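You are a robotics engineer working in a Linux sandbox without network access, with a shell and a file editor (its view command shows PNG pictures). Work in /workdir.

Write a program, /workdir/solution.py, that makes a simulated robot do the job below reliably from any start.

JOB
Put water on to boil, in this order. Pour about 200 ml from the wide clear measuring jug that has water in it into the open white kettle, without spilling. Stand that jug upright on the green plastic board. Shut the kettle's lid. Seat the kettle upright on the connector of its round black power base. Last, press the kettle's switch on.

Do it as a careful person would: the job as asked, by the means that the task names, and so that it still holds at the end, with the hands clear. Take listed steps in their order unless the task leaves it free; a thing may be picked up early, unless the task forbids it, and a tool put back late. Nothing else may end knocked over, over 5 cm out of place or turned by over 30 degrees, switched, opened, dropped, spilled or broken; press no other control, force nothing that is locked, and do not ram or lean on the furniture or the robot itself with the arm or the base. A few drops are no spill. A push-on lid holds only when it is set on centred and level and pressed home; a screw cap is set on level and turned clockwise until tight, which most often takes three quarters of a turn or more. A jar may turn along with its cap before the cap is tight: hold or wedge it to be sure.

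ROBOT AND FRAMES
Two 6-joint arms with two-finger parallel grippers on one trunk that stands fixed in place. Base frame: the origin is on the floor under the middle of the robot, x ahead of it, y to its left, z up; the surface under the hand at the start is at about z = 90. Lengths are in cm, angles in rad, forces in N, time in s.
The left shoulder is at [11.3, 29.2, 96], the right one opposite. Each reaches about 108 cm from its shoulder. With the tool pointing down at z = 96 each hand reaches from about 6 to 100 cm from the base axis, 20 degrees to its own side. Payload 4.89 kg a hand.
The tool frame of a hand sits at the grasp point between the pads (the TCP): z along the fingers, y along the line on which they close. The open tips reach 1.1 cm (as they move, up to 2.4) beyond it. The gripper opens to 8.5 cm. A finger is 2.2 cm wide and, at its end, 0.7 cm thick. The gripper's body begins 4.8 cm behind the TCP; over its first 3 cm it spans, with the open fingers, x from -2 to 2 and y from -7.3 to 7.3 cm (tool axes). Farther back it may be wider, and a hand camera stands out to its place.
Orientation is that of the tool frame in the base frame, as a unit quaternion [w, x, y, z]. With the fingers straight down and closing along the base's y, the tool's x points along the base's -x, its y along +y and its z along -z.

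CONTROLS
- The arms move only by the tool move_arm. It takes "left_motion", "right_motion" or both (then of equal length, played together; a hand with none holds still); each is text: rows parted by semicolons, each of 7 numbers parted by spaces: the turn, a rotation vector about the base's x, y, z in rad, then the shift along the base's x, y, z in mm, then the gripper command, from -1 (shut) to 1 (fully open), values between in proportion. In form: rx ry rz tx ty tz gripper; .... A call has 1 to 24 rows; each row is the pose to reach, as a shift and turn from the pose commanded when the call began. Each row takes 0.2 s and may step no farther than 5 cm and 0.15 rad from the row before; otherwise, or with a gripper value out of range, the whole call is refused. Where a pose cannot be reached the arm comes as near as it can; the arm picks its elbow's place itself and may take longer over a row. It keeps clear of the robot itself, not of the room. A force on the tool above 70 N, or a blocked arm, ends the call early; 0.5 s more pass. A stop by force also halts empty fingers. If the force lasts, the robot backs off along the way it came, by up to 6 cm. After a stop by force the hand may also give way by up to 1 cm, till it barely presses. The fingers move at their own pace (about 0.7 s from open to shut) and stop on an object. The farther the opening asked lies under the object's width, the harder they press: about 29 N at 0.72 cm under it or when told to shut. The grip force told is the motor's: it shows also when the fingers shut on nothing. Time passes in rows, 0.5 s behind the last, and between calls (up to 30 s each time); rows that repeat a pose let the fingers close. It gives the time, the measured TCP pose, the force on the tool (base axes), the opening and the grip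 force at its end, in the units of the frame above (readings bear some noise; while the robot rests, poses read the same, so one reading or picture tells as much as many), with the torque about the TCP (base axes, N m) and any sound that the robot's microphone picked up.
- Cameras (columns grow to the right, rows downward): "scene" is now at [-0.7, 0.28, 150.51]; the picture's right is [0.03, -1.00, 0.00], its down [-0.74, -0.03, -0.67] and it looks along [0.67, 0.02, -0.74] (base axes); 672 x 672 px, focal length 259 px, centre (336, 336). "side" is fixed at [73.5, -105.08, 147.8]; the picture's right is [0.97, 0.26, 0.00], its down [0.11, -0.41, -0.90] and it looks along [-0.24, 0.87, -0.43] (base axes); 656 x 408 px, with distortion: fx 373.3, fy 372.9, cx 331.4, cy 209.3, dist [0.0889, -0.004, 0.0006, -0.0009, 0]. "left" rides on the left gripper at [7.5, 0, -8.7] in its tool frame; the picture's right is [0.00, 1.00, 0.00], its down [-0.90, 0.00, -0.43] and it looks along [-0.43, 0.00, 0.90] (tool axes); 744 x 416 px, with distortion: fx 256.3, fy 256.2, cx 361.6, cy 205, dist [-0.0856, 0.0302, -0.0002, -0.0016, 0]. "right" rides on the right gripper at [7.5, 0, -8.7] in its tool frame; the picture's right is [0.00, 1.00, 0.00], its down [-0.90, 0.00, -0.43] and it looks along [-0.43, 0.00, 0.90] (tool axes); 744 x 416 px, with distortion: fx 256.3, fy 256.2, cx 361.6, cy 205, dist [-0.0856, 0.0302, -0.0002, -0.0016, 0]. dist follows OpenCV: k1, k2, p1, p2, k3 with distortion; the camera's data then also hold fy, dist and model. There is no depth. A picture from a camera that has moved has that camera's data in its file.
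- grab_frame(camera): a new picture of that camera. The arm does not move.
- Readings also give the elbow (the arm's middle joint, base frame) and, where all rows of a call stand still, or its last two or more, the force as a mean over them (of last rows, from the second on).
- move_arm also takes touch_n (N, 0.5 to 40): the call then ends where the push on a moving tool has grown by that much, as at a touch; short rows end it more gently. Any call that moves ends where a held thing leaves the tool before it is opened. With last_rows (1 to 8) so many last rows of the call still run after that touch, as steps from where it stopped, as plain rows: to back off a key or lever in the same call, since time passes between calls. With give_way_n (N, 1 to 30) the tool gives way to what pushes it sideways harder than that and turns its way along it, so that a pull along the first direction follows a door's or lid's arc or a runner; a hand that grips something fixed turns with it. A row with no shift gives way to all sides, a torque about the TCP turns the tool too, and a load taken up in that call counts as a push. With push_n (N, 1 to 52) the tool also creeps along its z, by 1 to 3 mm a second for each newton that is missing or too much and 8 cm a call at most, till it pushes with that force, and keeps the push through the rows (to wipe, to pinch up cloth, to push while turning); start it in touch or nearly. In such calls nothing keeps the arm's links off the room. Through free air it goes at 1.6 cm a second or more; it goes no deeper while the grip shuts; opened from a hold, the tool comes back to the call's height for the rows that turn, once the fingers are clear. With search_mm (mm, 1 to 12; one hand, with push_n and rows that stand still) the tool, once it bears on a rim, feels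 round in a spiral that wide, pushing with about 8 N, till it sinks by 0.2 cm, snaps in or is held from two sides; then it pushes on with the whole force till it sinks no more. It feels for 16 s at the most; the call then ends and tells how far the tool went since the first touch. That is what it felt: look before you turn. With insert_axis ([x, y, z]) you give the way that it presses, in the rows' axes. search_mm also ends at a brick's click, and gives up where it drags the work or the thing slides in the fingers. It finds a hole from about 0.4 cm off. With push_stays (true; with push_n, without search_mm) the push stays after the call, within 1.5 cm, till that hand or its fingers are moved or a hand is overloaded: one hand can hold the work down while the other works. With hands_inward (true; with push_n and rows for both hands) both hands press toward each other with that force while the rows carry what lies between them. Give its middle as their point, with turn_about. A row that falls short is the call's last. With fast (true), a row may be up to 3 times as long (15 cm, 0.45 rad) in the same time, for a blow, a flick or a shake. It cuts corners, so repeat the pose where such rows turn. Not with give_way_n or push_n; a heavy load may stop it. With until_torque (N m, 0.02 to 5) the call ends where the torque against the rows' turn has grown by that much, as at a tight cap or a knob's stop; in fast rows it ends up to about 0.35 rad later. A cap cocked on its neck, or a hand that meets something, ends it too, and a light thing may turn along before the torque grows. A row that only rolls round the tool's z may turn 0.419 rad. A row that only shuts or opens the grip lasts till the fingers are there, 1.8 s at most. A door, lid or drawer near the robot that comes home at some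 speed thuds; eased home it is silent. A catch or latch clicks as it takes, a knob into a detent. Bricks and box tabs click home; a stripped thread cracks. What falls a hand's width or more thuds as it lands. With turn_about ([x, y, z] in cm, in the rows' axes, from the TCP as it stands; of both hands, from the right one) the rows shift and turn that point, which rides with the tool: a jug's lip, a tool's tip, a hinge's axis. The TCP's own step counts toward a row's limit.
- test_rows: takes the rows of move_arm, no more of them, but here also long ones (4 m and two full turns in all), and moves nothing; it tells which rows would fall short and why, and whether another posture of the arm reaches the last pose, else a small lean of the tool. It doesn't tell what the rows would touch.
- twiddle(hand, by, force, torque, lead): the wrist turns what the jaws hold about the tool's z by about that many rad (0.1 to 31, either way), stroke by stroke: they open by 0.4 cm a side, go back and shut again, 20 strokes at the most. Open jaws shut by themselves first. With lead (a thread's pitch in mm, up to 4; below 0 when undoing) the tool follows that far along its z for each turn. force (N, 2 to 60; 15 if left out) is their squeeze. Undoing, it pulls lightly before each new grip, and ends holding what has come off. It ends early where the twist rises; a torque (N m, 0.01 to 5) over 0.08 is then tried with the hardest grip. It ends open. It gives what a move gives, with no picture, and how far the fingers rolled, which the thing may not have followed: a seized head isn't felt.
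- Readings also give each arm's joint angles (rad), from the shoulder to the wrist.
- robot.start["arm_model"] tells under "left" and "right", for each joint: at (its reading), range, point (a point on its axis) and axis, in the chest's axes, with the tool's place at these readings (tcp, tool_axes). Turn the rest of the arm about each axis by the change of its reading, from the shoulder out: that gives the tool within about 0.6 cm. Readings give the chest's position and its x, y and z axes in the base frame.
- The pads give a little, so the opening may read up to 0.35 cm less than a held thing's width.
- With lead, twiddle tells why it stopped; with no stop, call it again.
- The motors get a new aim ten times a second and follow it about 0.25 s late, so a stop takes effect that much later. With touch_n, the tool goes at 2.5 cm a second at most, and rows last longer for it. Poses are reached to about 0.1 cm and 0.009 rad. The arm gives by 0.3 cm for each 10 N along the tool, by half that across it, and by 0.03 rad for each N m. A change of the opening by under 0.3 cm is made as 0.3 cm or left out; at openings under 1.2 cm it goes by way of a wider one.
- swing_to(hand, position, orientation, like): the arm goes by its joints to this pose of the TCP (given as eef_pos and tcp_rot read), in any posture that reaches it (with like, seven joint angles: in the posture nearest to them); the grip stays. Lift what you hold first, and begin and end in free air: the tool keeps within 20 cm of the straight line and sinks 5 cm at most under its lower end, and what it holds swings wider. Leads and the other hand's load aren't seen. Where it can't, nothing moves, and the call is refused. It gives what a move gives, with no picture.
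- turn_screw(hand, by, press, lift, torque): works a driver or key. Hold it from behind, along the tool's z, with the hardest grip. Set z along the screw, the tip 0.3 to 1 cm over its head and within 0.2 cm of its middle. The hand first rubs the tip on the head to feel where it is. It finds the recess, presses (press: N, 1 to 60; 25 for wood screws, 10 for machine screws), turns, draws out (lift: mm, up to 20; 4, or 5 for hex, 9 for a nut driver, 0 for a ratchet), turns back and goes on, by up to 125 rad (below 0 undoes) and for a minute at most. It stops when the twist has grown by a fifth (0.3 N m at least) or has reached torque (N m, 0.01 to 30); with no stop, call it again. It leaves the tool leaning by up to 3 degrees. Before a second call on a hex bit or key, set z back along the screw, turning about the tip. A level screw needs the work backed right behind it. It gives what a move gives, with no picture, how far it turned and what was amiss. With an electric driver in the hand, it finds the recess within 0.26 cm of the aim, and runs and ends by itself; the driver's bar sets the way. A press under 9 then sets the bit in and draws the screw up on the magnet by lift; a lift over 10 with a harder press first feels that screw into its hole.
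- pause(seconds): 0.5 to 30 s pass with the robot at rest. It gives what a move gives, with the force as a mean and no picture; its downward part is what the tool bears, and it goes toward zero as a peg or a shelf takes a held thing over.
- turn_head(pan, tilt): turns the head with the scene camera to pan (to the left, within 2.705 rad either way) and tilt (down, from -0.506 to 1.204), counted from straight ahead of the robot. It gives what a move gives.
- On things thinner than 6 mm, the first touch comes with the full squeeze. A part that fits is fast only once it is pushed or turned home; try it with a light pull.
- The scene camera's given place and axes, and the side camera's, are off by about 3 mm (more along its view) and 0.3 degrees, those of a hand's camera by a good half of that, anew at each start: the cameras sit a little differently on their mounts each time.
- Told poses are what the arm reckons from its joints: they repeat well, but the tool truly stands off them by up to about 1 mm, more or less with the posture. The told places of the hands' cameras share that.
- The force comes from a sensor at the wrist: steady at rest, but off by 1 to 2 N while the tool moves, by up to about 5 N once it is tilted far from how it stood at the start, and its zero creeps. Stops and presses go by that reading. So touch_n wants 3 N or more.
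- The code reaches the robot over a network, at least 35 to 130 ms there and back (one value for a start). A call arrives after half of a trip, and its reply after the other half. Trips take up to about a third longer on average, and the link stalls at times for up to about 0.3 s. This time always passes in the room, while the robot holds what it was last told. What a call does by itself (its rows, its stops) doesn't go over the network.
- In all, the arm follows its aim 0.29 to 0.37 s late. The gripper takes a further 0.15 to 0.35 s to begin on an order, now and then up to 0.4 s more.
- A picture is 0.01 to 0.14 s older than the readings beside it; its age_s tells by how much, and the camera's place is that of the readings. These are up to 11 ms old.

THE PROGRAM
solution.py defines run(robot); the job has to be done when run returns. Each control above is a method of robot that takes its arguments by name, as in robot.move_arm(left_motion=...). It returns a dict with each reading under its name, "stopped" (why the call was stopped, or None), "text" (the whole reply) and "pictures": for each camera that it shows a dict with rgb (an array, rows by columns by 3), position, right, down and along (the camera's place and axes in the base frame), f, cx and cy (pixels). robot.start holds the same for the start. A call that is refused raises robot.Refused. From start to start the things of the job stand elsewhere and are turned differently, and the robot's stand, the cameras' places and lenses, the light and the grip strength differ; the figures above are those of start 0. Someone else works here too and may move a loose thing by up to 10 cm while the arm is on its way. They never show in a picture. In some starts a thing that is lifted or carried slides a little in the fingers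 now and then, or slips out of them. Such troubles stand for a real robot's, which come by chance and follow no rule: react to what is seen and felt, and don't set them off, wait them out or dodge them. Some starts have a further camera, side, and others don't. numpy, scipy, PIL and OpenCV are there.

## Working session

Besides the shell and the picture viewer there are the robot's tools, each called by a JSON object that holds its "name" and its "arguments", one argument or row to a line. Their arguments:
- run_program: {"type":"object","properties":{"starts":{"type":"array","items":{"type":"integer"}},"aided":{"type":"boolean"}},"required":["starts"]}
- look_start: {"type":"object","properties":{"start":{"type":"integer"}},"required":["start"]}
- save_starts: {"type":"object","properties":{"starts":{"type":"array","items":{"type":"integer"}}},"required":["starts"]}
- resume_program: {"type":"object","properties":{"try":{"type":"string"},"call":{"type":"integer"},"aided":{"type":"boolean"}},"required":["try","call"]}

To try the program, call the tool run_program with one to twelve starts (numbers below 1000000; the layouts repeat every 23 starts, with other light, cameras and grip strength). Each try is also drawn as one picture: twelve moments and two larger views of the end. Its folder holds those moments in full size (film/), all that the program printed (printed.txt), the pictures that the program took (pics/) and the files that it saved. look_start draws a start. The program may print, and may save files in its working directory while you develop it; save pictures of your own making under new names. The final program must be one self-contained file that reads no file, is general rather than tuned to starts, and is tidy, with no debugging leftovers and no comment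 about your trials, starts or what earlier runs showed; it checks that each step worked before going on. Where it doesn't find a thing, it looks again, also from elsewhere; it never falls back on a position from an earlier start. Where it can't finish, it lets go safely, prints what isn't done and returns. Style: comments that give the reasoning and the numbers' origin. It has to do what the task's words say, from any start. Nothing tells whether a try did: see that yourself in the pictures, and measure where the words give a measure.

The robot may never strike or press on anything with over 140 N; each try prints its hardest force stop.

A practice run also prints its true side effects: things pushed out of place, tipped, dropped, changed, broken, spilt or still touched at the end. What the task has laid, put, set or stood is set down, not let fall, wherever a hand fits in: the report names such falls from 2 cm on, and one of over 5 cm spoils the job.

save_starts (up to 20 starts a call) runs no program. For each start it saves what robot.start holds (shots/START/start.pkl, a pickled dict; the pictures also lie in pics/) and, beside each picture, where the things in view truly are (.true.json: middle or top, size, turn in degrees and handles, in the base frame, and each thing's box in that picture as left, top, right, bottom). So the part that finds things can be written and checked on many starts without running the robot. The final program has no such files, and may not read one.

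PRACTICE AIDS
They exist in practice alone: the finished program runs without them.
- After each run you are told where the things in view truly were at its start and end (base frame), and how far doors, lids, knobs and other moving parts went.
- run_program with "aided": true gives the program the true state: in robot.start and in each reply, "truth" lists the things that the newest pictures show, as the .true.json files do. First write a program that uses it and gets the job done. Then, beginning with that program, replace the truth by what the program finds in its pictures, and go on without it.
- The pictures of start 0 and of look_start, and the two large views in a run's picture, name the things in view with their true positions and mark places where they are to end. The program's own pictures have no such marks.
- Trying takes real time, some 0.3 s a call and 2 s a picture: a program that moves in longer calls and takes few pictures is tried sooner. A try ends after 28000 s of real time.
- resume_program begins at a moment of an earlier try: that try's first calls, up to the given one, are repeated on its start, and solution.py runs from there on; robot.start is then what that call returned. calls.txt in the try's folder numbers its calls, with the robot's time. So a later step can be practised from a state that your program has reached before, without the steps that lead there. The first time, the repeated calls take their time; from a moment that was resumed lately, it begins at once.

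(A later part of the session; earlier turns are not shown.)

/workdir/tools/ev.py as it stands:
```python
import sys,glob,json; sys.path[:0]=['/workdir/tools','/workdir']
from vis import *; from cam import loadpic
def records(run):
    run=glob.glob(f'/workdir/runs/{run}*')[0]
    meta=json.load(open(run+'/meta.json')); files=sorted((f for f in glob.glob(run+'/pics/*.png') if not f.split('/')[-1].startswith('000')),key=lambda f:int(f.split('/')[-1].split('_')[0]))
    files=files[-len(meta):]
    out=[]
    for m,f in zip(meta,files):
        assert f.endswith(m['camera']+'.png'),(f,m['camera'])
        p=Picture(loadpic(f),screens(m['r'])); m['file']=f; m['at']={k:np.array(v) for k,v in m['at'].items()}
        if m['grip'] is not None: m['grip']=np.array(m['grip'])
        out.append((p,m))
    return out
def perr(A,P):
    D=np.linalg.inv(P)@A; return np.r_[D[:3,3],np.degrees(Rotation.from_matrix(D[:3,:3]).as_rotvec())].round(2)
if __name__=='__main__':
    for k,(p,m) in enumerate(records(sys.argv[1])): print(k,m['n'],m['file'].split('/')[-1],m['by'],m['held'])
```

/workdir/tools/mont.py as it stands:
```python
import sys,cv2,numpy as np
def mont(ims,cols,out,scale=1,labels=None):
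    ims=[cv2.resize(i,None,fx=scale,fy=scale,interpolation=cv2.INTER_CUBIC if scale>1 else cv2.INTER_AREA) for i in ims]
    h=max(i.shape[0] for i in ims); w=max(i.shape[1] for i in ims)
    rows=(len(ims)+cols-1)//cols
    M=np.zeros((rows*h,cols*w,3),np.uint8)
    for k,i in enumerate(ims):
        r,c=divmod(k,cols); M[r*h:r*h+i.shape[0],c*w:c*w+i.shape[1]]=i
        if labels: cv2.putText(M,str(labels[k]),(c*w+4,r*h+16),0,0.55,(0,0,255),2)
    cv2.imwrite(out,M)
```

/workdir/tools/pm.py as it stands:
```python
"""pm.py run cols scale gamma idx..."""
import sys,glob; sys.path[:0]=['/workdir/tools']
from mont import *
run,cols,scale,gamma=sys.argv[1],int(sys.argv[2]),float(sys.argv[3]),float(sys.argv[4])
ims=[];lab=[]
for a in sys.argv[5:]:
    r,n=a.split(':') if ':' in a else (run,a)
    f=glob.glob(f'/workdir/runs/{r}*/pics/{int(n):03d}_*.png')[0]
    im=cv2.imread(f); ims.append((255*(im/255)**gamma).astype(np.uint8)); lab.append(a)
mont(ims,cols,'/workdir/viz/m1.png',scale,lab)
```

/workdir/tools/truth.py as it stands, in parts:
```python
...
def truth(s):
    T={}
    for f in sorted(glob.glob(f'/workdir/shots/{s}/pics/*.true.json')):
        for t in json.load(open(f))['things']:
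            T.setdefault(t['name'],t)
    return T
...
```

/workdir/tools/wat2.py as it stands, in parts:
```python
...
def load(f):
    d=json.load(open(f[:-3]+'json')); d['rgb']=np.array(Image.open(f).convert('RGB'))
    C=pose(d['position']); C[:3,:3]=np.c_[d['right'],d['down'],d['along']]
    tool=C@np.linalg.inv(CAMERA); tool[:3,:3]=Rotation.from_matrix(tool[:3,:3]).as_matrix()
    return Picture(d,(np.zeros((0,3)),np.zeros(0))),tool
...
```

View /workdir/viz/m1.png

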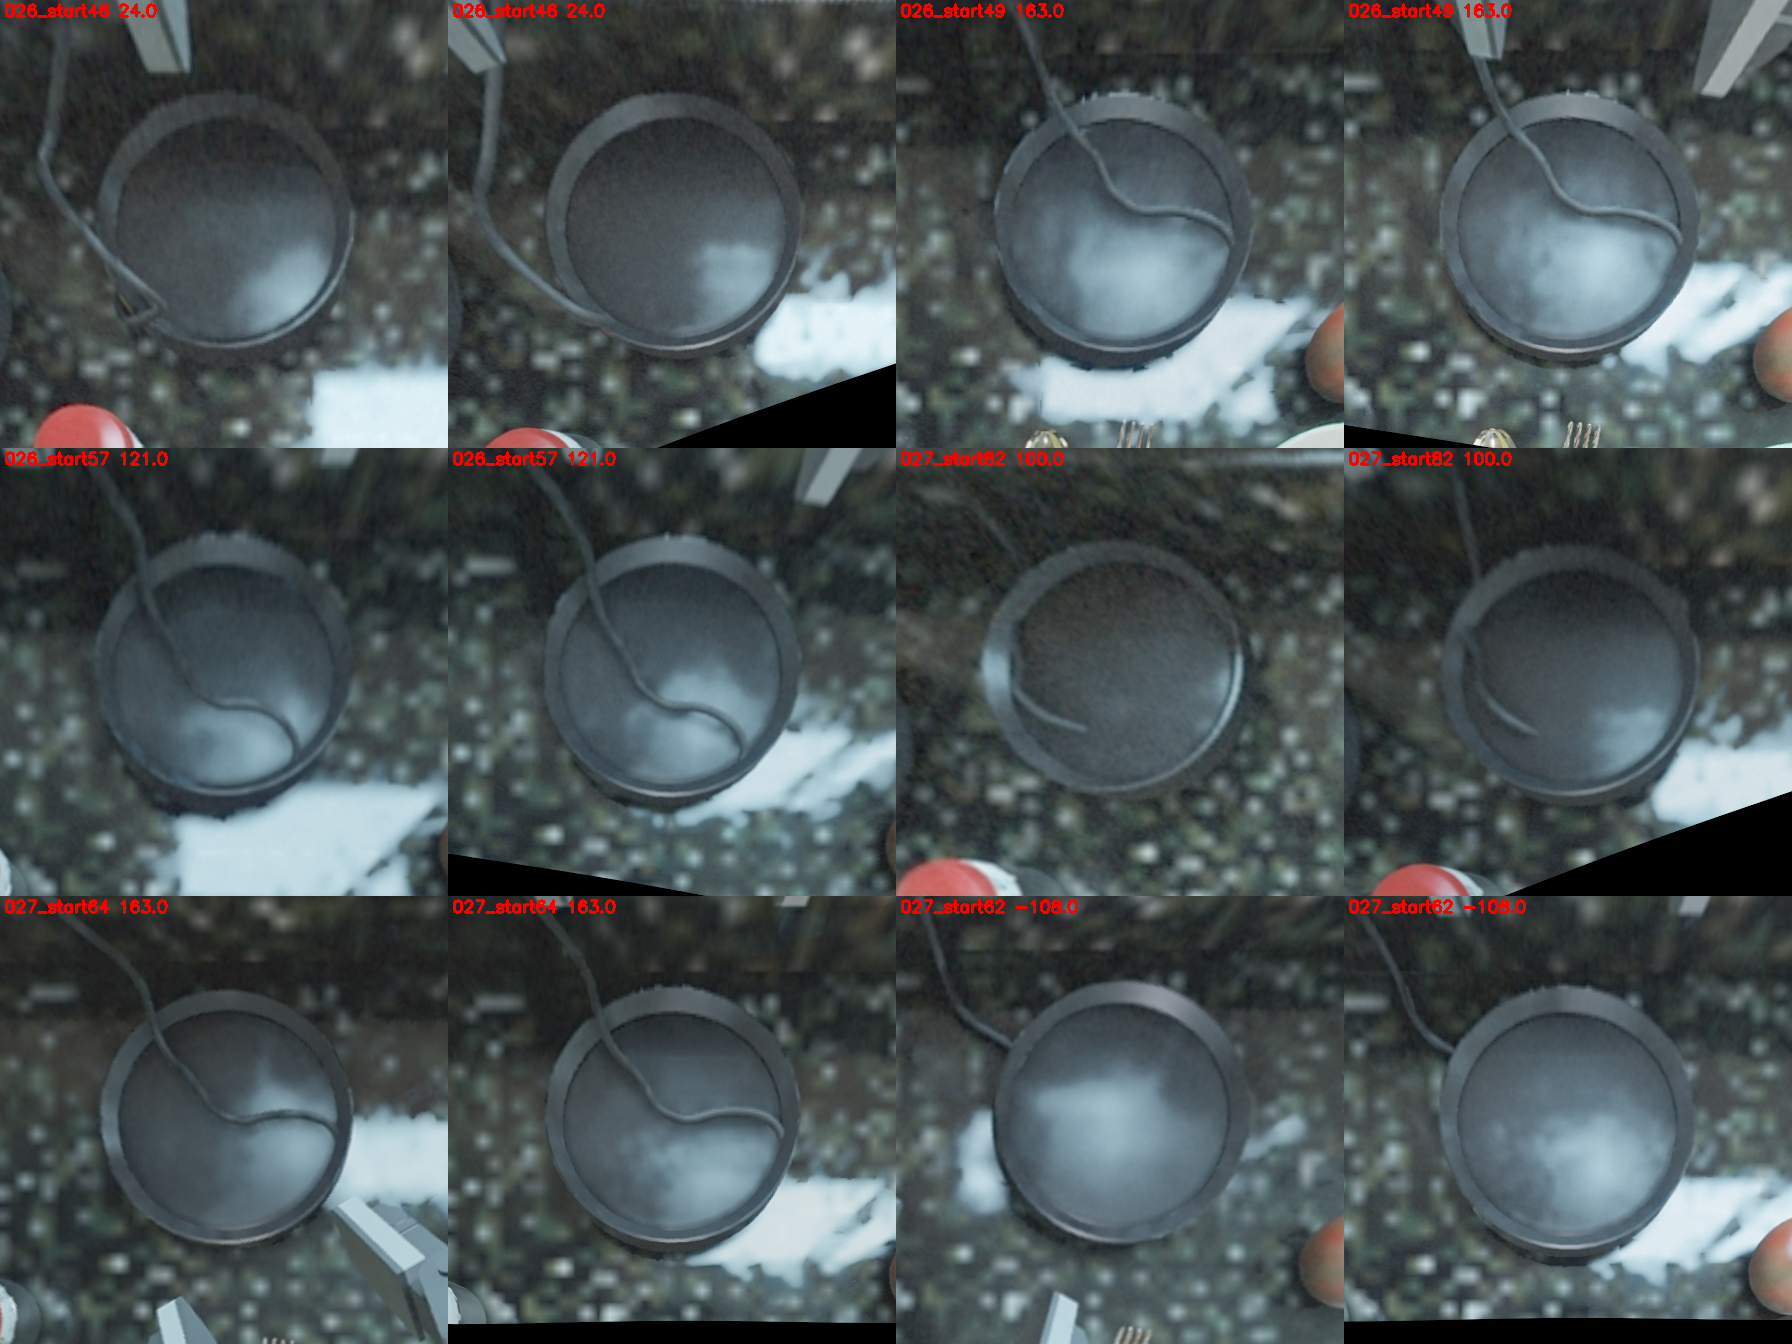

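```bash
cd /workdir; for s in 74 61; do echo == $s; grep -v "spot " runs/027_start$s/log.txt | cut -c1-165 | sed 's/stopped in row.*changed by as muc/touch/'; done
```

```text
== 74
[0] t=0.0 ===== survey
[1] t=19.0 ===== pour
[4] t=22.6 take left the jug 65 cam 1.0
[15] t=70.7   hold [ 42.3 -14.9  92.9] y171 t0.5 err [ 0.06 -0.15  0.02] [-0.1 -0.1  0.2] grip [ 7.58 12.57] 64.8 2.12
[18] t=82.7   hold [ 41.4 -14.8  93.4] y171 t33.7 err [ 0.08 -0.05  0.04] [0.2 0.  0.2] grip [ 7.69 12.71] 60.7 2.16
[21] t=88.0   hold [ 41.8 -14.8  93.4] y171 t39.1 err [ 0.09 -0.14  0.  ] [ 0.1  0.2 -0.2] grip [ 8.08 13.3 ] 58.6 2.16
[24] t=93.3   hold [ 42.3 -14.8  93.8] y170 t33.9 err [ 0.02 -0.2   0.1 ] [-0.2  0.8 -0.3] grip [ 8.09 13.27] 58.4 2.16
[25] t=98.2 water 250.0
[25] t=98.2 carry to the kettle [ 39.97  46.23 106.45] 100 route 54 z 106.0
[27] t=106.3   hold [32.  -9.3 92.1] y-155 t25.1 err [ 0.   -0.06  0.1 ] [ 0.4  0.1 -0.1] grip [ 8.31 12.79] 33.0 2.16
Going on from a new look: the jug has slid in the fingers.
[27] t=106.3 stand down [32.  -9.3 92.1] y-155 t25.1 err [ 0.   -0.06  0.1 ] [ 0.4  0.1 -0.1]
   [29] t=112.4 touch [] [32.55, -10.95, 103.28] [0.0, -1.6, -3.6]
[29] t=112.4 let go [40.1 -7.4 90.5] y-155 t0.2 err [-0.87  0.05  0.14] [ 0.   4.8 -0.7] [0.0, -1.6, -3.6]
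[32] t=116.1 stood down True
[35] t=119.3 take left the jug 65 cam 1.0
[44] t=143.5   hold [39.3 -7.4 92.9] y-155 t0.7 err [-0.12 -0.05  0.09] [0.2 0.4 0.2] grip [ 7.64 12.64] 64.4 2.12
[44] t=143.5 carry to the kettle [ 26.54  37.69 106.45] 144 route 75 z 106.0
[46] t=150.7   hold [34.6  8.7 93.9] y-155 t0.7 err [-0.08 -0.07  0.08] [-0.1  0.4  0.3] grip [ 7.64 12.66] 63.9 2.12
[49] t=156.0   hold [25.  25.3 93.1] y-155 t5.4 err [-0.03 -0.14  0.01] [-0.2  0.   0.8] grip [ 7.8  12.79] 58.3 2.16
Going on from a new look: the jug has slid in the fingers.
[49] t=156.0 carry to the kettle [ 24.51  34.16 106.45] 155 route 61 z 106.0
[51] t=162.0   hold [24.7 31.3 98.5] y-135 t3.8 err [-0.11 -0.13  0.08] [0.1 0.8 0.7] grip [ 7.79 12.78] 58.3 2.16
[54] t=168.3   hold [ 24.8  32.1 101.1] y-83 t12.4 err [-0.02 -0.03  0.01] [0.3 0.4 0.7] grip [ 7.76 12.77] 58.2 2.16
[57] t=174.4   hold [ 24.7  32.6 102.3] y-38 t17.1 err [0.11 0.01 0.06] [-0.   0.   0.2] grip [ 7.69 12.78] 58.1 2.16
[60] t=180.2   hold [ 24.6  33.  103.6] y13 t22.3 err [ 0.07 -0.    0.04] [-0.   0.6  0.3] grip [ 7.62 12.8 ] 58.1 2.16
[63] t=186.3   hold [ 24.7  33.4 104.8] y59 t26.2 err [ 0.23 -0.03 -0.03] [-0.2 -0.1 -0.5] grip [ 7.59 12.79] 57.9 2.16
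[66] t=192.8   hold [ 24.5  33.9 105.6] y109 t28.3 err [ 0.21 -0.11 -0.02] [ 0.   0.2 -0.5] grip [ 7.61 12.78] 57.9 2.16
[69] t=199.0   hold [ 24.6  34.2 106.5] y156 t29.8 err [ 0.21 -0.09  0.03] [-0.4 -0.  -0.3] grip [ 7.66 12.76] 58.0 2.16
[73] t=204.9   hold [ 28.1  32.4 112. ] y156 t54.6 err [ 0.2  -0.08 -0.03] [ 0.5 -0.1  0.4] grip [ 7.67 12.78] 58.1 2.16
[75] t=212.9   hold [ 27.8  32.7 113.1] y156 t61.8 err [ 0.21 -0.16  0.01] [-0.4 -0.1  0. ] grip [ 7.67 12.77] 58.1 2.16
[77] t=218.7   hold [ 27.8  32.6 114.4] y155 t68.8 err [0.19 0.05 0.04] [ 1.8 -0.1  0.7] grip [ 7.65 12.78] 58.0 2.16
[79] t=224.3   hold [ 28.2  32.5 115.6] y156 t75.8 err [ 0.18  0.33 -0.01] [ 3.9 -0.   1.2] grip [ 7.64 12.79] 58.2 2.16
[81] t=230.2   hold [ 28.2  32.5 115.6] y156 t75.6 err [ 0.16  0.32 -0.01] [3.9 0.1 1.2] grip [ 7.64 12.8 ] 58.3 2.16
[86] t=240.2   hold [ 24.5  34.2 106.5] y156 t29.8 err [ 0.12 -0.09  0.06] [0.5 0.2 0.5] grip [ 7.65 12.79] 58.3 2.16
[89] t=245.3   hold [ 24.6  34.2 106.9] y155 t36.6 err [ 0.13 -0.08  0.01] [0.5 0.  0.6] grip [ 7.66 12.8 ] 58.4 2.16
[92] t=250.2   hold [ 24.4  34.1 106.8] y155 t33.8 err [ 0.02 -0.06  0.01] [0.1 0.4 0.2] grip [ 7.68 12.8 ] 58.3 2.16
[93] t=252.4 water 56.0
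Poured about 194 of 250 ml.
[93] t=252.4 ===== stand_jug_on_board
[93] t=252.4 carry to None [46.09 41.2  93.  ] 30 route 37 z 106.0
[95] t=273.4   hold [ 24.6  34.3 105.8] y121 t28.3 err [ 0.08 -0.12  0.08] [0.4 0.5 0.5] grip [ 7.64 12.8 ] 58.3 2.16
[97] t=276.9   hold [ 24.8  34.4 104.9] y82 t25.8 err [ 0.18 -0.12 -0.06] [0.3 0.2 0.7] grip [ 7.61 12.85] 58.4 2.16
[99] t=280.3   hold [ 25.2  34.6 104.2] y41 t24.1 err [ 0.16 -0.09  0.05] [0.6 0.4 0.5] grip [ 7.58 12.84] 58.3 2.16
[101] t=284.1   hold [31.7 38.5 94. ] y30 t0.2 err [ 0.24 -0.12  0.03] [-0.2 -0.1  0.3] grip [ 7.58 12.86] 58.5 2.16
[103] t=287.5   hold [46.  41.2 93. ] y30 t0.1 err [ 0.23 -0.1  -0.04] [-0.1  0.   0. ] grip [ 7.58 12.83] 58.5 2.16
   [105] t=293.2 touch [] [52.61, 45.1, 102.84] [0.6, 1.0, -2.0]
[105] t=293.2 let go [46.1 41.2 90. ] y30 t0.1 err [ 0.19 -0.09 -0.03] [-0.1  0.   0. ] [0.6, 1.0, -2.0]
[111] t=300.1 take left the jug 65 cam 1.0
[120] t=327.1   hold [46.1 41.3 93. ] y31 t0.1 err [ 0.29 -0.04  0.05] [-0.  -0.1  1. ] grip [ 7.54 12.63] 65.0 2.12
[120] t=327.1 carry to the board [ 46.14 -45.94  94.1 ] 75 route 53 z 107.0
[122] t=335.5   hold [ 59.4  43.6 105.8] y39 t32.9 err [ 0.38 -0.   -0.03] [ 0.5 -0.3  1.1] grip [ 7.51 12.7 ] 61.0 2.12
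Going on from a new look: the jug has slid in the fingers.
[122] t=335.5 carry to the board [ 46.14 -45.94  94.1 ] 75 route 46 z 107.0
[124] t=342.6   hold [ 66.8  31.2 107.1] y38 t30.1 err [ 0.37  0.07 -0.06] [ 1.2 -0.8  1. ] grip [ 7.53 12.69] 61.1 2.12
[127] t=347.3   hold [ 63.8  12.2 107. ] y39 t30.0 err [ 0.3   0.   -0.02] [-0.2 -0.2  0.5] grip [ 7.52 12.69] 61.1 2.12
[130] t=352.2   hold [ 51.5   2.9 103.8] y39 t20.5 err [ 0.28  0.04 -0.03] [ 0.6 -0.2  0.9] grip [ 7.52 12.69] 61.2 2.12
[133] t=358.1   hold [ 49.5 -11.3  93.7] y52 t2.4 err [ 0.27 -0.11  0.06] [-0.  -0.   0.9] grip [ 7.53 12.67] 59.0 2.16
[136] t=363.1   hold [ 47.5 -28.8  94. ] y63 t0.5 err [ 0.23 -0.06  0.08] [0.3 0.1 0.9] grip [ 7.54 12.68] 59.1 2.16
[139] t=368.4   hold [ 46.2 -46.   94.1] y75 t0.3 err [ 0.23 -0.16 -0.01] [-0.3  0.1  0.6] grip [ 7.54 12.68] 59.1 2.16
   [142] t=375.9 touch [] [48.02, -38.66, 103.82] [2.0, 0.6, -1.4]
[142] t=375.9 let go [ 46.2 -46.   91.2] y75 t0.1 err [ 0.24 -0.11  0.  ] [-0.1  0.1  0.2] [2.0, 0.6, -1.4]
[145] t=379.6 ===== shut_lid
[151] t=392.8 poke left z [-0.14  0.1  -0.98] x [-0.8   0.58  0.17]
   [153] t=401.7 None ['heard: click'] [45.06, 24.57, 120.16] [-0.3, -0.9, -0.9]
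[156] t=404.7 ===== seat_kettle
[165] t=423.2 take left the kettle 63 cam -1.0
[174] t=439.3   hold [44.8 25.2 92.2] y-37 t3.1 err [-0.15  0.23 -0.08] [ 0.5  0.6 -0.3] grip [ 8.1  16.53] 60.3 2.4
[174] t=439.3 carry to None [99.   15.78 94.8 ] -160 route 32 z 104.0
[176] t=442.8   hold [ 48.5  21.8 103.2] y-61 t10.1 err [-0.18  0.17  0.01] [0.6 1.2 0.2] grip [ 8.17 16.67] 49.4 2.32
Going on from a new look: the kettle has slid in the fingers.
[176] t=442.8 stand down [ 48.5  21.8 103.2] y-61 t10.1 err [-0.18  0.17  0.01] [0.6 1.2 0.2]
   [178] t=457.7 touch [] [52.36, 14.54, 106.65] [-2.4, -1.6, -10.3]
[178] t=457.7 let go [48.5 21.9 90.1] y-62 t0.5 err [-0.25  0.12  0.02] [-0.1  1.7 -0.3] [-2.4, -1.6, -10.3]
[181] t=461.4 stood down True
[184] t=465.0 take left the kettle 63 cam -1.0
[193] t=482.7   hold [48.5 22.2 92.8] y-61 t0.3 err [-0.01  0.15 -0.08] [ 0.2 -0.3 -0.1] grip [ 8.13 16.36] 63.0 2.36
[193] t=482.7 carry to None [99.   15.78 94.8 ] -160 route 30 z 104.0
[195] t=486.4   hold [ 51.4  21.4 104.4] y-83 t0.3 err [-0.17 -0.01 -0.08] [-0.3  0.   0.1] grip [ 8.15 16.39] 62.9 2.36
[197] t=490.3   hold [ 68.2  16.7 104.5] y-109 t0.3 err [-0.1   0.12 -0.04] [0.3 0.1 0. ] grip [ 8.19 16.41] 62.9 2.36
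[199] t=494.1   hold [ 85.1  15.9 104.5] y-134 t0.3 err [-0.18  0.08  0.  ] [-0.2  0.3 -0.4] grip [ 8.24 16.4 ] 62.7 2.36
[201] t=497.6   hold [97.5 14.9 93.9] y-160 t5.9 err [-0.27  0.27 -0.03] [ 1.2  0.5 -0.5] grip [ 8.33 16.58] 57.5 2.32
Going on from a new look: the kettle has slid in the fingers.
[201] t=497.6 carry to None [99.   15.78 94.8 ] -150 route 5 z 95.0
[203] t=506.4   hold [99.2 15.8 94.9] y-150 t0.3 err [-0.23 -0.03  0.04] [0.1 0.3 0.1] grip [ 8.36 16.53] 57.2 2.32
   [205] t=513.2 touch [] [91.74, 11.6, 108.09] [-0.6, -2.3, -8.8]
[205] t=513.2 let go [99.1 15.8 91.6] y-150 t0.4 err [-0.17  0.08 -0.01] [ 0.3  0.3 -0.5] [-0.6, -2.3, -8.8]
[208] t=517.8 ===== press_switch
[211] t=524.7 poke left z [ 0.3  -0.17 -0.94] x [-0.93 -0.29 -0.24]
   [213] t=535.9 touch ['heard: click'] [89.5, 21.48, 95.73] [1.2, -1.4, 0.2]
The kettle is on.
[215] t=540.8 ===== withdraw
== 61
[0] t=0.0 ===== survey
[1] t=24.7 ===== pour
[4] t=28.7 take left the jug 75 cam 1.0
[13] t=76.5   hold [43.1 -8.6 92.6] y-80 t0.6 err [ 0.28 -0.31 -0.32] [ 0.1 -0.2  0.1] grip [ 7.24 12.91] 74.5 2.15
[13] t=76.5 carry to None [46.09 -8.64 93.  ] -120 route 11 z 94.0
[15] t=98.5   hold [44.7 -8.7 94. ] y-100 t0.3 err [ 0.37 -0.27 -0.28] [-0.2 -0.3 -0.9] grip [ 7.23 12.88] 74.2 2.12
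[17] t=101.1   hold [46.1 -8.7 92.9] y-120 t0.2 err [ 0.27 -0.19 -0.32] [ 0.2 -0.1 -1. ] grip [ 7.2  12.93] 74.4 2.12
   [19] t=107.3 touch [] [42.73, -15.0, 102.63] [0.4, 0.4, -2.7]
[19] t=107.3 let go [46.1 -8.6 89.7] y-120 t0.2 err [ 0.28 -0.24 -0.32] [-0.1  0.2 -0.5] [0.4, 0.4, -2.7]
[25] t=114.5 take left the jug 65 cam 1.0
[34] t=155.5   hold [45.2 -9.8 90.1] y-120 t5.1 err [ 0.24 -0.22 -0.38] [-0.5 -0.4 -0.8] grip [ 7.67 14.89] 60.1 2.2
Going on from a new look: the jug has slid in the fingers.
[34] t=155.5 stand down [45.2 -9.8 90.1] y-120 t5.1 err [ 0.24 -0.22 -0.38] [-0.5 -0.4 -0.8]
   [36] t=160.1 touchh [] [41.58, -16.52, 104.48] [-0.4, 0.1, -2.2]
[36] t=160.1 let go [45.3 -9.7 89.7] y-120 t0.5 err [ 0.06 -0.25 -0.4 ] [-0.1  0.5 -0. ] [-0.4, 0.1, -2.2]
[39] t=163.9 stood down True
[42] t=167.3 take left the jug 65 cam 1.0
[51] t=208.3   hold [45.3 -9.7 92.6] y-120 t0.4 err [ 0.19 -0.19 -0.33] [-0.3  0.3 -0.3] grip [ 7.69 13.03] 65.5 2.12
[54] t=220.8   hold [45.3 -9.8 93.5] y-121 t30.1 err [ 0.22 -0.12 -0.3 ] [0.5 0.2 0.3] grip [ 7.68 13.04] 65.2 2.12
[57] t=225.9   hold [45.3 -9.7 94.1] y-120 t36.9 err [ 0.14 -0.12 -0.29] [0.4 0.7 0. ] grip [ 7.69 13.07] 65.1 2.12
[60] t=230.8   hold [45.3 -9.8 93.7] y-120 t33.8 err [ 0.3  -0.19 -0.39] [-0.3 -0.2 -0.2] grip [ 7.69 13.08] 65.0 2.12
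[61] t=235.2 water 242.0
[61] t=235.2 carry to the kettle [ 57.52  51.49 106.4 ] 52 route 51 z 107.0
[63] t=244.3   hold [46.7 -4.7 94. ] y-80 t0.3 err [ 0.14 -0.13 -0.34] [ 0.3  0.2 -0.2] grip [ 7.71 13.05] 65.0 2.12
[66] t=248.9   hold [50.5  0.7 92.8] y-33 t10.7 err [ 0.06 -0.3  -0.38] [-0.  -0.3  0.2] grip [ 7.92 12.97] 53.9 2.15
Going on from a new look: the jug has slid in the fingers.
[66] t=248.9 carry to None [46.09  0.7  93.  ] 30 route 23 z 97.0
[68] t=271.2   hold [49.8  0.7 95.8] y-18 t30.1 err [-0.08 -0.31 -0.3 ] [-0.1  0.3  0.2] grip [ 7.9  12.97] 53.8 2.15
[70] t=274.6   hold [47.   0.8 96.1] y20 t30.4 err [-0.08 -0.22 -0.26] [0.5 0.5 0.8] grip [ 7.93 12.94] 53.7 2.15
[72] t=278.0   hold [46.   0.8 92.9] y30 t0.4 err [-0.02 -0.3  -0.3 ] [ 0.2 -0.   1.1] grip [ 7.98 12.94] 53.5 2.15
   [74] t=284.2 touch [] [52.98, 4.86, 102.6] [0.0, -0.5, -4.1]
[74] t=284.2 let go [46.1  0.7 89.7] y30 t0.4 err [-0.11 -0.28 -0.33] [-0.1  0.4  0.8] [0.0, -0.5, -4.1]
[80] t=290.8 take left the jug 65 cam 1.0
[89] t=311.3   hold [46.3  0.7 92.5] y29 t0.3 err [-0.03 -0.23 -0.32] [0.1 0.  0.2] grip [ 7.74 13.  ] 64.8 2.15
[89] t=311.3 carry to the kettle [ 57.52  51.49 106.4 ] 52 route 28 z 106.0
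[91] t=317.0   hold [50.3 11.  94.6] y38 t0.4 err [-0.14 -0.28 -0.35] [0.3 0.4 0.7] grip [ 7.75 13.02] 64.9 2.15
[94] t=322.9   hold [ 57.5  22.6 103.4] y45 t21.0 err [-0.05 -0.24 -0.31] [0.4 0.1 0.4] grip [ 7.75 12.94] 64.5 2.12
[97] t=328.2   hold [ 61.9  38.2 103.3] y50 t21.1 err [-0.01 -0.2  -0.31] [-0.3 -0.1 -0.7] grip [ 7.74 12.95] 64.4 2.12
[100] t=332.8   hold [ 57.6  51.5 106.4] y52 t30.4 err [ 0.06 -0.23 -0.31] [-0.4 -0.5 -0.9] grip [ 7.73 12.91] 64.2 2.12
[104] t=337.7   hold [ 55.1  48.4 112.1] y52 t55.1 err [ 0.04 -0.34 -0.2 ] [-0.8  0.1 -0.5] grip [ 7.71 12.87] 64.0 2.12
[106] t=344.6   hold [ 55.3  48.6 113.2] y53 t62.3 err [ 0.09 -0.45 -0.25] [-1.9  0.  -0.7] grip [ 7.67 12.86] 64.1 2.12
[108] t=350.2   hold [ 55.3  48.6 114.5] y52 t69.5 err [ 0.2  -0.41 -0.29] [-1.7 -0.7 -0.8] grip [ 7.66 12.84] 64.0 2.12
[110] t=355.9   hold [ 55.   48.3 115.7] y51 t76.4 err [ 0.11 -0.22 -0.18] [-0.1  0.1 -0.3] grip [ 7.65 12.88] 64.2 2.12
[112] t=361.8   hold [ 54.9  48.3 115.6] y53 t76.1 err [-0.03 -0.26 -0.22] [-0.2  0.4  0.2] grip [ 7.62 12.91] 64.5 2.12
[117] t=371.9   hold [ 57.5  51.5 106.4] y52 t29.9 err [-0.02 -0.22 -0.27] [-0.5  0.  -0.8] grip [ 7.68 12.9 ] 64.4 2.12
[120] t=376.9   hold [ 57.5  51.6 106.9] y52 t37.1 err [ 0.02 -0.27 -0.28] [-0.1 -0.1 -0.4] grip [ 7.68 12.89] 64.1 2.12
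[123] t=381.8   hold [ 57.5  51.6 106.7] y52 t33.5 err [ 0.13 -0.2  -0.32] [ 0.4 -0.6 -0.1] grip [ 7.69 12.89] 64.0 2.12
[124] t=384.1 water 56.0
Poured about 186 of 242 ml.
[124] t=384.1 ===== stand_jug_on_board
[124] t=384.1 carry to the board [ 48.79 -41.09  94.1 ] 60 route 48 z 107.0
[126] t=396.5   hold [ 67.3  41.2 107. ] y53 t30.1 err [ 0.13 -0.35 -0.33] [-0.7 -0.8  0.1] grip [ 7.71 12.88] 63.9 2.12
[129] t=401.6   hold [ 64.8  22.3 107. ] y52 t29.5 err [ 0.05 -0.15 -0.34] [ 0.1 -0.3  0.1] grip [ 7.73 12.92] 64.3 2.12
[132] t=406.8   hold [ 52.1  11.8 101. ] y52 t12.2 err [-0.06 -0.24 -0.32] [-0.2 -0.   0.3] grip [ 7.75 12.97] 64.5 2.12
[135] t=412.2   hold [50.7 -4.3 94. ] y55 t0.2 err [-0.1  -0.17 -0.27] [ 0.1  0.2 -0.1] grip [ 7.76 12.97] 64.5 2.12
[138] t=417.6   hold [ 49.9 -23.4  93.5] y57 t2.5 err [-0.18 -0.06 -0.35] [ 0.3  0.7 -0.8] grip [ 7.76 13.13] 61.7 2.15
[141] t=422.5   hold [ 48.9 -41.   94. ] y60 t0.5 err [-0.14 -0.19 -0.32] [-0.3  0.6 -1.1] grip [ 7.79 13.07] 61.5 2.15
   [144] t=431.4 touch [] [52.41, -34.2, 103.8] [-0.5, -0.6, -1.8]
[144] t=431.4 let go [ 48.8 -41.2  90.8] y60 t0.3 err [-0.12 -0.2  -0.38] [ 0.   0.3 -0.6] [-0.5, -0.6, -1.8]
[147] t=435.2 ===== shut_lid
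[153] t=449.0 poke left z [-0.01  0.17 -0.98] x [-0.04  0.98  0.17]
   [155] t=457.9 None ['heard: click'] [44.14, 33.6, 120.14] [0.0, -0.1, -0.1]
[158] t=460.9 ===== seat_kettle
[168] t=486.8 take left the kettle 73 cam -1.0
[177] t=504.6   hold [44.7 35.3 92.6] y-84 t0.6 err [-0.04  0.15 -0.24] [ 0.2 -0.5  0. ] grip [ 8.05 16.5 ] 72.8 2.35
[177] t=504.6 carry to None [92.42  6.13 94.11] 180 route 35 z 104.0
[179] t=508.2   hold [ 47.7  31.  104.5] y-106 t0.4 err [-0.12  0.05 -0.31] [-0.2 -0.2 -0.1] grip [ 7.98 16.58] 73.0 2.35
[181] t=511.8   hold [ 60.1  12.5 104.4] y-132 t0.0 err [-0.13  0.22 -0.29] [ 0.   0.  -0.2] grip [ 7.95 16.58] 73.1 2.35
[183] t=515.3   hold [ 76.5   6.2 104.6] y-156 t0.2 err [-0.22  0.21 -0.25] [ 0.1  0.2 -0.3] grip [ 8.   16.56] 73.0 2.35
[185] t=519.9   hold [92.5  6.  94.2] y180 t0.1 err [-0.07  0.31 -0.26] [-0.1 -0.1 -0.7] grip [ 7.99 16.53] 73.0 2.35
   [187] t=525.5 touch [] [84.36, 6.36, 107.9] [0.9, -0.7, -5.8]
[187] t=525.5 let go [92.4  6.1 91.4] y-180 t0.3 err [-0.22  0.32 -0.19] [ 0.2  0.3 -0.2] [0.9, -0.7, -5.8]
[190] t=530.7 ===== press_switch
[193] t=538.9 poke left z [ 0.17 -0.3  -0.94] x [-0.47  0.81 -0.34]
   [195] t=549.9 touch ['heard: click'] [86.62, 15.73, 95.72] [-0.1, -0.3, 0.7]
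The kettle is on.
[197] t=554.8 ===== withdraw
```

```bash
cd /workdir; grep -c "slid in" runs/02[1267]*/printed.txt | grep -v ":0" | tr '\n' ' '; echo; grep -H "slipped out\|twisted" runs/0*/printed.txt | cut -c1-150; cat tools/slid.py
```

```text
runs/021_start15/printed.txt:2 runs/021_start16/printed.txt:1 runs/021_start20/printed.txt:2 runs/021_start21/printed.txt:3 runs/021_start25/printed.txt:2 runs/021_start4/printed.txt:2 runs/022_start22/printed.txt:2 runs/022_start4/printed.txt:3 runs/026_start21/printed.txt:2 runs/026_start49/printed.txt:1 runs/026_start50/printed.txt:1 runs/026_start51/printed.txt:2 runs/027_start61/printed.txt:2 runs/027_start64/printed.txt:2 runs/027_start66/printed.txt:1 runs/027_start67/printed.txt:3 runs/027_start71/printed.txt:1 runs/027_start74/printed.txt:5 
runs/010_start3/printed.txt:    raise Upset(f"{vessel.name} slipped out of the fingers")
runs/010_start3/printed.txt:job.Upset: the kettle slipped out of the fingers
runs/021_start22/printed.txt:Going on from a new look: the jug has slipped out of the fingers.
runs/021_start25/printed.txt:Going on from a new look: the kettle has slipped out of the fingers.
runs/022_start21/printed.txt:Going on from a new look: the jug has slipped out of the fingers.
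runs/022_start4/printed.txt:Going on from a new look: the kettle has slipped out of the fingers.
runs/026_start21/printed.txt:Going on from a new look: the jug has twisted in the fingers.
runs/026_start21/printed.txt:Going on from a new look: the jug has twisted in the fingers.
"""slid.py run vessel pitch n n n ...: grip in each picture, tracked from the nominal one"""
import sys,json,glob; sys.path[:0]=['/workdir','/workdir/tools']
from devlib import *
from PIL import Image
run=glob.glob(f'/workdir/runs/{sys.argv[1]}')[0]; V={'j':JUG,'k':KETTLE}[sys.argv[2]]
grip=handle_grip(5.65,12.6,rad(float(sys.argv[3])),0) if V is JUG else handle_grip(5.85,16.15,rad(float(sys.argv[3])),np.pi)
for n in sys.argv[4:]:
    f=glob.glob(f'{run}/pics/{int(n):03d}_*.png')[0]; d=json.load(open(f[:-3]+'json')); d['rgb']=np.array(Image.open(f).convert('RGB'))
    p=Picture(d,(np.zeros((0,3)),np.zeros(0)))
    C=pose(d['position']); C[:3,:3]=np.c_[d['right'],d['down'],d['along']]
    tool=C@np.linalg.inv(CAMERA); tool[:3,:3]=Rotation.from_matrix(tool[:3,:3]).as_matrix()
    at,r=find_held(V.outline,tool@np.linalg.inv(grip),grip[:3,3],p)
    grip=np.linalg.inv(at)@tool
    print(n,f'r {r:.2f} jug',at[:3,3].round(1),f'yaw {np.degrees(yaw_of(at)):.0f} tilt {np.degrees(np.arcsin(at[2,0])):.1f} | grip',grip[:3,3].round(2),f'pitch {np.degrees(np.arctan2(-grip[2,2],-grip[0,2])):.1f} tool pitch {np.degrees(np.arcsin(-tool[2,2])):.0f}')
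```

```bash
cd /workdir; cat > tools/moved.py <<'E'
import json,glob,numpy as np
for f in sorted(glob.glob('/workdir/runs/02[1267]*/meta.json')):
    M=json.load(open(f)); o=[]; last={}
    for m in M:
        for n in ('measuring jug','kettle','plastic board','kettle base'):
            if n not in m['T']: continue
            c=np.array(m['T'][n]['centre']); held=m['held'] and m['held'][4:] in n and 'base' not in n
            if n in last and not held and not last[n][1] and np.linalg.norm(c-last[n][0])>1: o.append(f"{n} {np.round(c-last[n][0],1)} n={m['n']} {m['by'][-3:]}")
            last[n]=(c,held)
    if o: print(f.split('/')[-2],o)
E
python tools/moved.py
```

```text
022_start21 ["kettle [2.3 4.5 0. ] n=33 ['pour', 'carry', 'check_hold']"]
026_start21 ["kettle [2.6 3.7 0. ] n=32 ['pour', 'carry', 'check_hold']", "kettle [2.4 1.  0. ] n=40 ['fetch', 'stand_down', 'lower']"]
```

```bash
cd /workdir; grep -H "moved" runs/0*/printed.txt | cut -c1-150; grep -B8 -A6 "has been moved" runs/027_start60/log.txt | cut -c1-170; head -c 1500 runs/027_start60/printed.txt; tail -5 runs/027_start60/calls.txt | cut -c1-200
```

```text
runs/003_start0/printed.txt:refused it found no way there; nothing moved
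runs/003_start0/printed.txt:refused it found no way there; nothing moved
runs/003_start0/printed.txt:refused it found no way there; nothing moved
runs/008_start0/printed.txt:    raise Upset(f"{vessel.name} has been moved")
runs/008_start0/printed.txt:job.Upset: the jug has been moved
runs/012_start3/printed.txt:   moved 178.6 [46.26 51.26 94.71] tilt 1.8 grip [ 7.86 -0.01 16.67] 70.3 2.31 20.4 [-1.2, 0.7, -11.2] 0.59
runs/012_start3/printed.txt:   moved 182.4 [46.43 51.45 94.68] tilt 2.5 grip [ 7.79 -0.01 16.71] 69.9 2.31 21.1 [-1.8, 0.8, -10.9] 0.64
runs/012_start3/printed.txt:   moved 207.3 [46.08 50.77 94.87] tilt 0.6 grip [ 7.52 -0.02 16.6 ] 79.4 2.31 20.8 [-0.9, 0.5, -10.5] 0.6
runs/012_start3/printed.txt:   moved 211.1 [46.26 50.94 94.84] tilt 1.2 grip [ 7.54 -0.01 16.61] 79.0 2.31 20.1 [-1.1, 0.6, -10.9] 0.6
runs/012_start3/printed.txt:   moved 236.2 [46.17 50.65 95.  ] tilt 0.0 grip [ 7.91 -0.04 15.86] 71.9 2.24 20.3 [-1.1, 0.6, -11.0] 0.64
runs/012_start3/printed.txt:   moved 240.0 [46.17 50.75 95.  ] tilt 0.0 grip [ 7.86 -0.06 15.82] 71.9 2.24 20.2 [-1.3, 0.9, -10.7] 0.62
runs/012_start3/printed.txt:   moved 266.2 [45.99 50.87 94.94] tilt 1.2 grip [ 8.17  0.01 16.17] 60.9 2.38 19.8 [-2.1, 0.0, -11.5] 0.74
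runs/012_start3/printed.txt:   moved 270.0 [46.31 51.15 94.78] tilt 2.4 grip [ 8.17  0.05 16.16] 59.7 2.38 19.8 [-1.9, 0.8, -11.1] 0.66
runs/012_start3/printed.txt:   moved 295.4 [48.73 56.58 92.88] tilt 23.5 grip [ 8.52  0.04 15.6 ] 26.0 2.31 11.0 [-0.7, 3.4, 1.8] 0.29
runs/012_start3/printed.txt:   moved 299.4 [48.74 56.61 92.98] tilt 23.7 grip [ 8.6   0.1  15.51] 25.6 2.31 10.9 [-0.5, 3.9, 2.7] 0.23
runs/016_start0/printed.txt:Going on from a new look: the power base has been moved.
runs/022_start21/printed.txt:Going on from a new look: the kettle has been moved.
runs/026_start21/printed.txt:Going on from a new look: the kettle has been moved.
runs/027_start60/printed.txt:Going on from a new look: the kettle has been moved.
[97] t=223.3   hold [50.7 22.7 93. ] y-30 t0.3 err [ 0.09 -0.11  0.15] [-0.2  0.7 -0.6] grip [ 7.58 16.16] 73.6 2.32
   [99] t=229.2 stopped in row 16 (left hand): the force on the tool changed by as muc [] [57.37, 19.1, 106.25] [0.3, 0.1, -9.4]
[99] t=229.2 let go [50.6 22.8 90.1] y-30 t0.4 err [ 0.14 -0.24  0.14] [-0.1  0.4  0. ] [0.3, 0.1, -9.4]
[102] t=233.3   spot kettle lower/locate 1 NONE
[105] t=236.7   spot kettle lower/locate 2 [50.2 23.  90. ] y-29 t0.0 err [-0.19 -0.2   0.  ] [0.  0.  0.7] ev 35
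[108] t=241.8   spot kettle look_closely/locate 2 [50.2 23.1 90. ] y-153 t0.0 err [-0.26 -0.08  0.  ] [  -0.    -0.  -123.5] ev 34
[108] t=241.8 take left the kettle 59 cam -1.0
[111] t=248.2   spot kettle take/locate 1 [50.7 23.  90. ] y-30 t0.0 err [0.2  0.13 0.  ] [ 0.   0.  -0.4] ev 29
Going on from a new look: the kettle has been moved.
[114] t=256.6   spot kettle look_closely/locate 2 [50. 23. 90.] y-30 t0.0 err [-0.39 -0.28  0.  ] [ 0.   0.  -0.3] ev 33
[114] t=256.6 take left the kettle 59 cam -1.0
[117] t=265.2   spot kettle take/locate 1 [50.4 23.5 90. ] y-30 t0.0 err [-0.36  0.38  0.  ] [ 0.   0.  -0.4] ev 36
   [119] t=272.2 stopped in row 20 (left hand): the force on the tool changed by as muc [] [57.56, 19.47, 106.62] [0.1, 1.4, -1.1]
[123] t=276.0   hold [50.8 23.7 92.8] y-30 t1.1 err [-0.22  0.29  0.1 ] [-0.4  0.1 -0.2] grip [ 8.36 16.66] 58.0 2.32
[123] t=276.0 carry to None [103.46  17.53  94.87] -170 route 29 z 102.0
Poured about 202 of 282 ml.
Going on from a new look: the kettle has been moved.
The kettle is on.
cpu 81 wall 2210
140 318.7 s move_arm
141 323.8 s move_arm
142 326.1 s move_arm
143 328.7 s pause
144 334.1 s move_arm
```

```bash
cd /workdir; python - <<'E'
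import sys; sys.path[:0]=['/workdir/tools','/workdir']
import json,glob,numpy as np,truth as TR
for f in sorted(glob.glob('/workdir/runs/02[1267]*/meta.json')):
    s=int(f.split('start')[1].split('/')[0])%23; T0=TR.truth(28 if s==5 else s); M=json.load(open(f)); o=[]
    for n in T0:
        for m in (M[0],M[-1]):
            if n in m['T'] and 'centre' in T0[n] and (m is M[0] or not n.startswith(('kettle','measuring')) or n=='kettle base'):
                d=np.array(m['T'][n]['centre'])-T0[n]['centre']
                if np.linalg.norm(d)>.5: o.append((n,d.round(1),m['n']))
    if o: print(f.split('/')[-2],o)
print(list(T0))
E
python tools/ev.py 027_start60 | awk '$2>100 && $2<118'
```

```text
['measuring jug', 'kettle', 'plastic board', 'kettle lid', 'kettle base', 'kettle switch']
40 102 124_left.png ['seat_kettle', 'fetch', 'set_down', 'lower'] None
41 104 127_left.png ['set_down', 'lower', 'locate', 'look_from'] None
42 105 128_scene.png ['fetch', 'set_down', 'lower', 'locate'] None
43 107 130_left.png ['seat_kettle', 'fetch', 'look_closely', 'look_from'] None
44 108 131_scene.png ['attempt', 'seat_kettle', 'fetch', 'look_closely'] None
45 111 134_left.png ['attempt', 'seat_kettle', 'fetch', 'take'] None
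46 113 137_left.png ['seat_kettle', 'fetch', 'look_closely', 'look_from'] None
47 114 138_scene.png ['attempt', 'seat_kettle', 'fetch', 'look_closely'] None
48 117 141_left.png ['attempt', 'seat_kettle', 'fetch', 'take'] None
```

```bash
cd /workdir; python tools/pm.py 027_start60 3 0.8 0.8 124 127 130 134 137 141 027_start64:119 027_start64:124 027_start64:155
```

```text
(no output)
```

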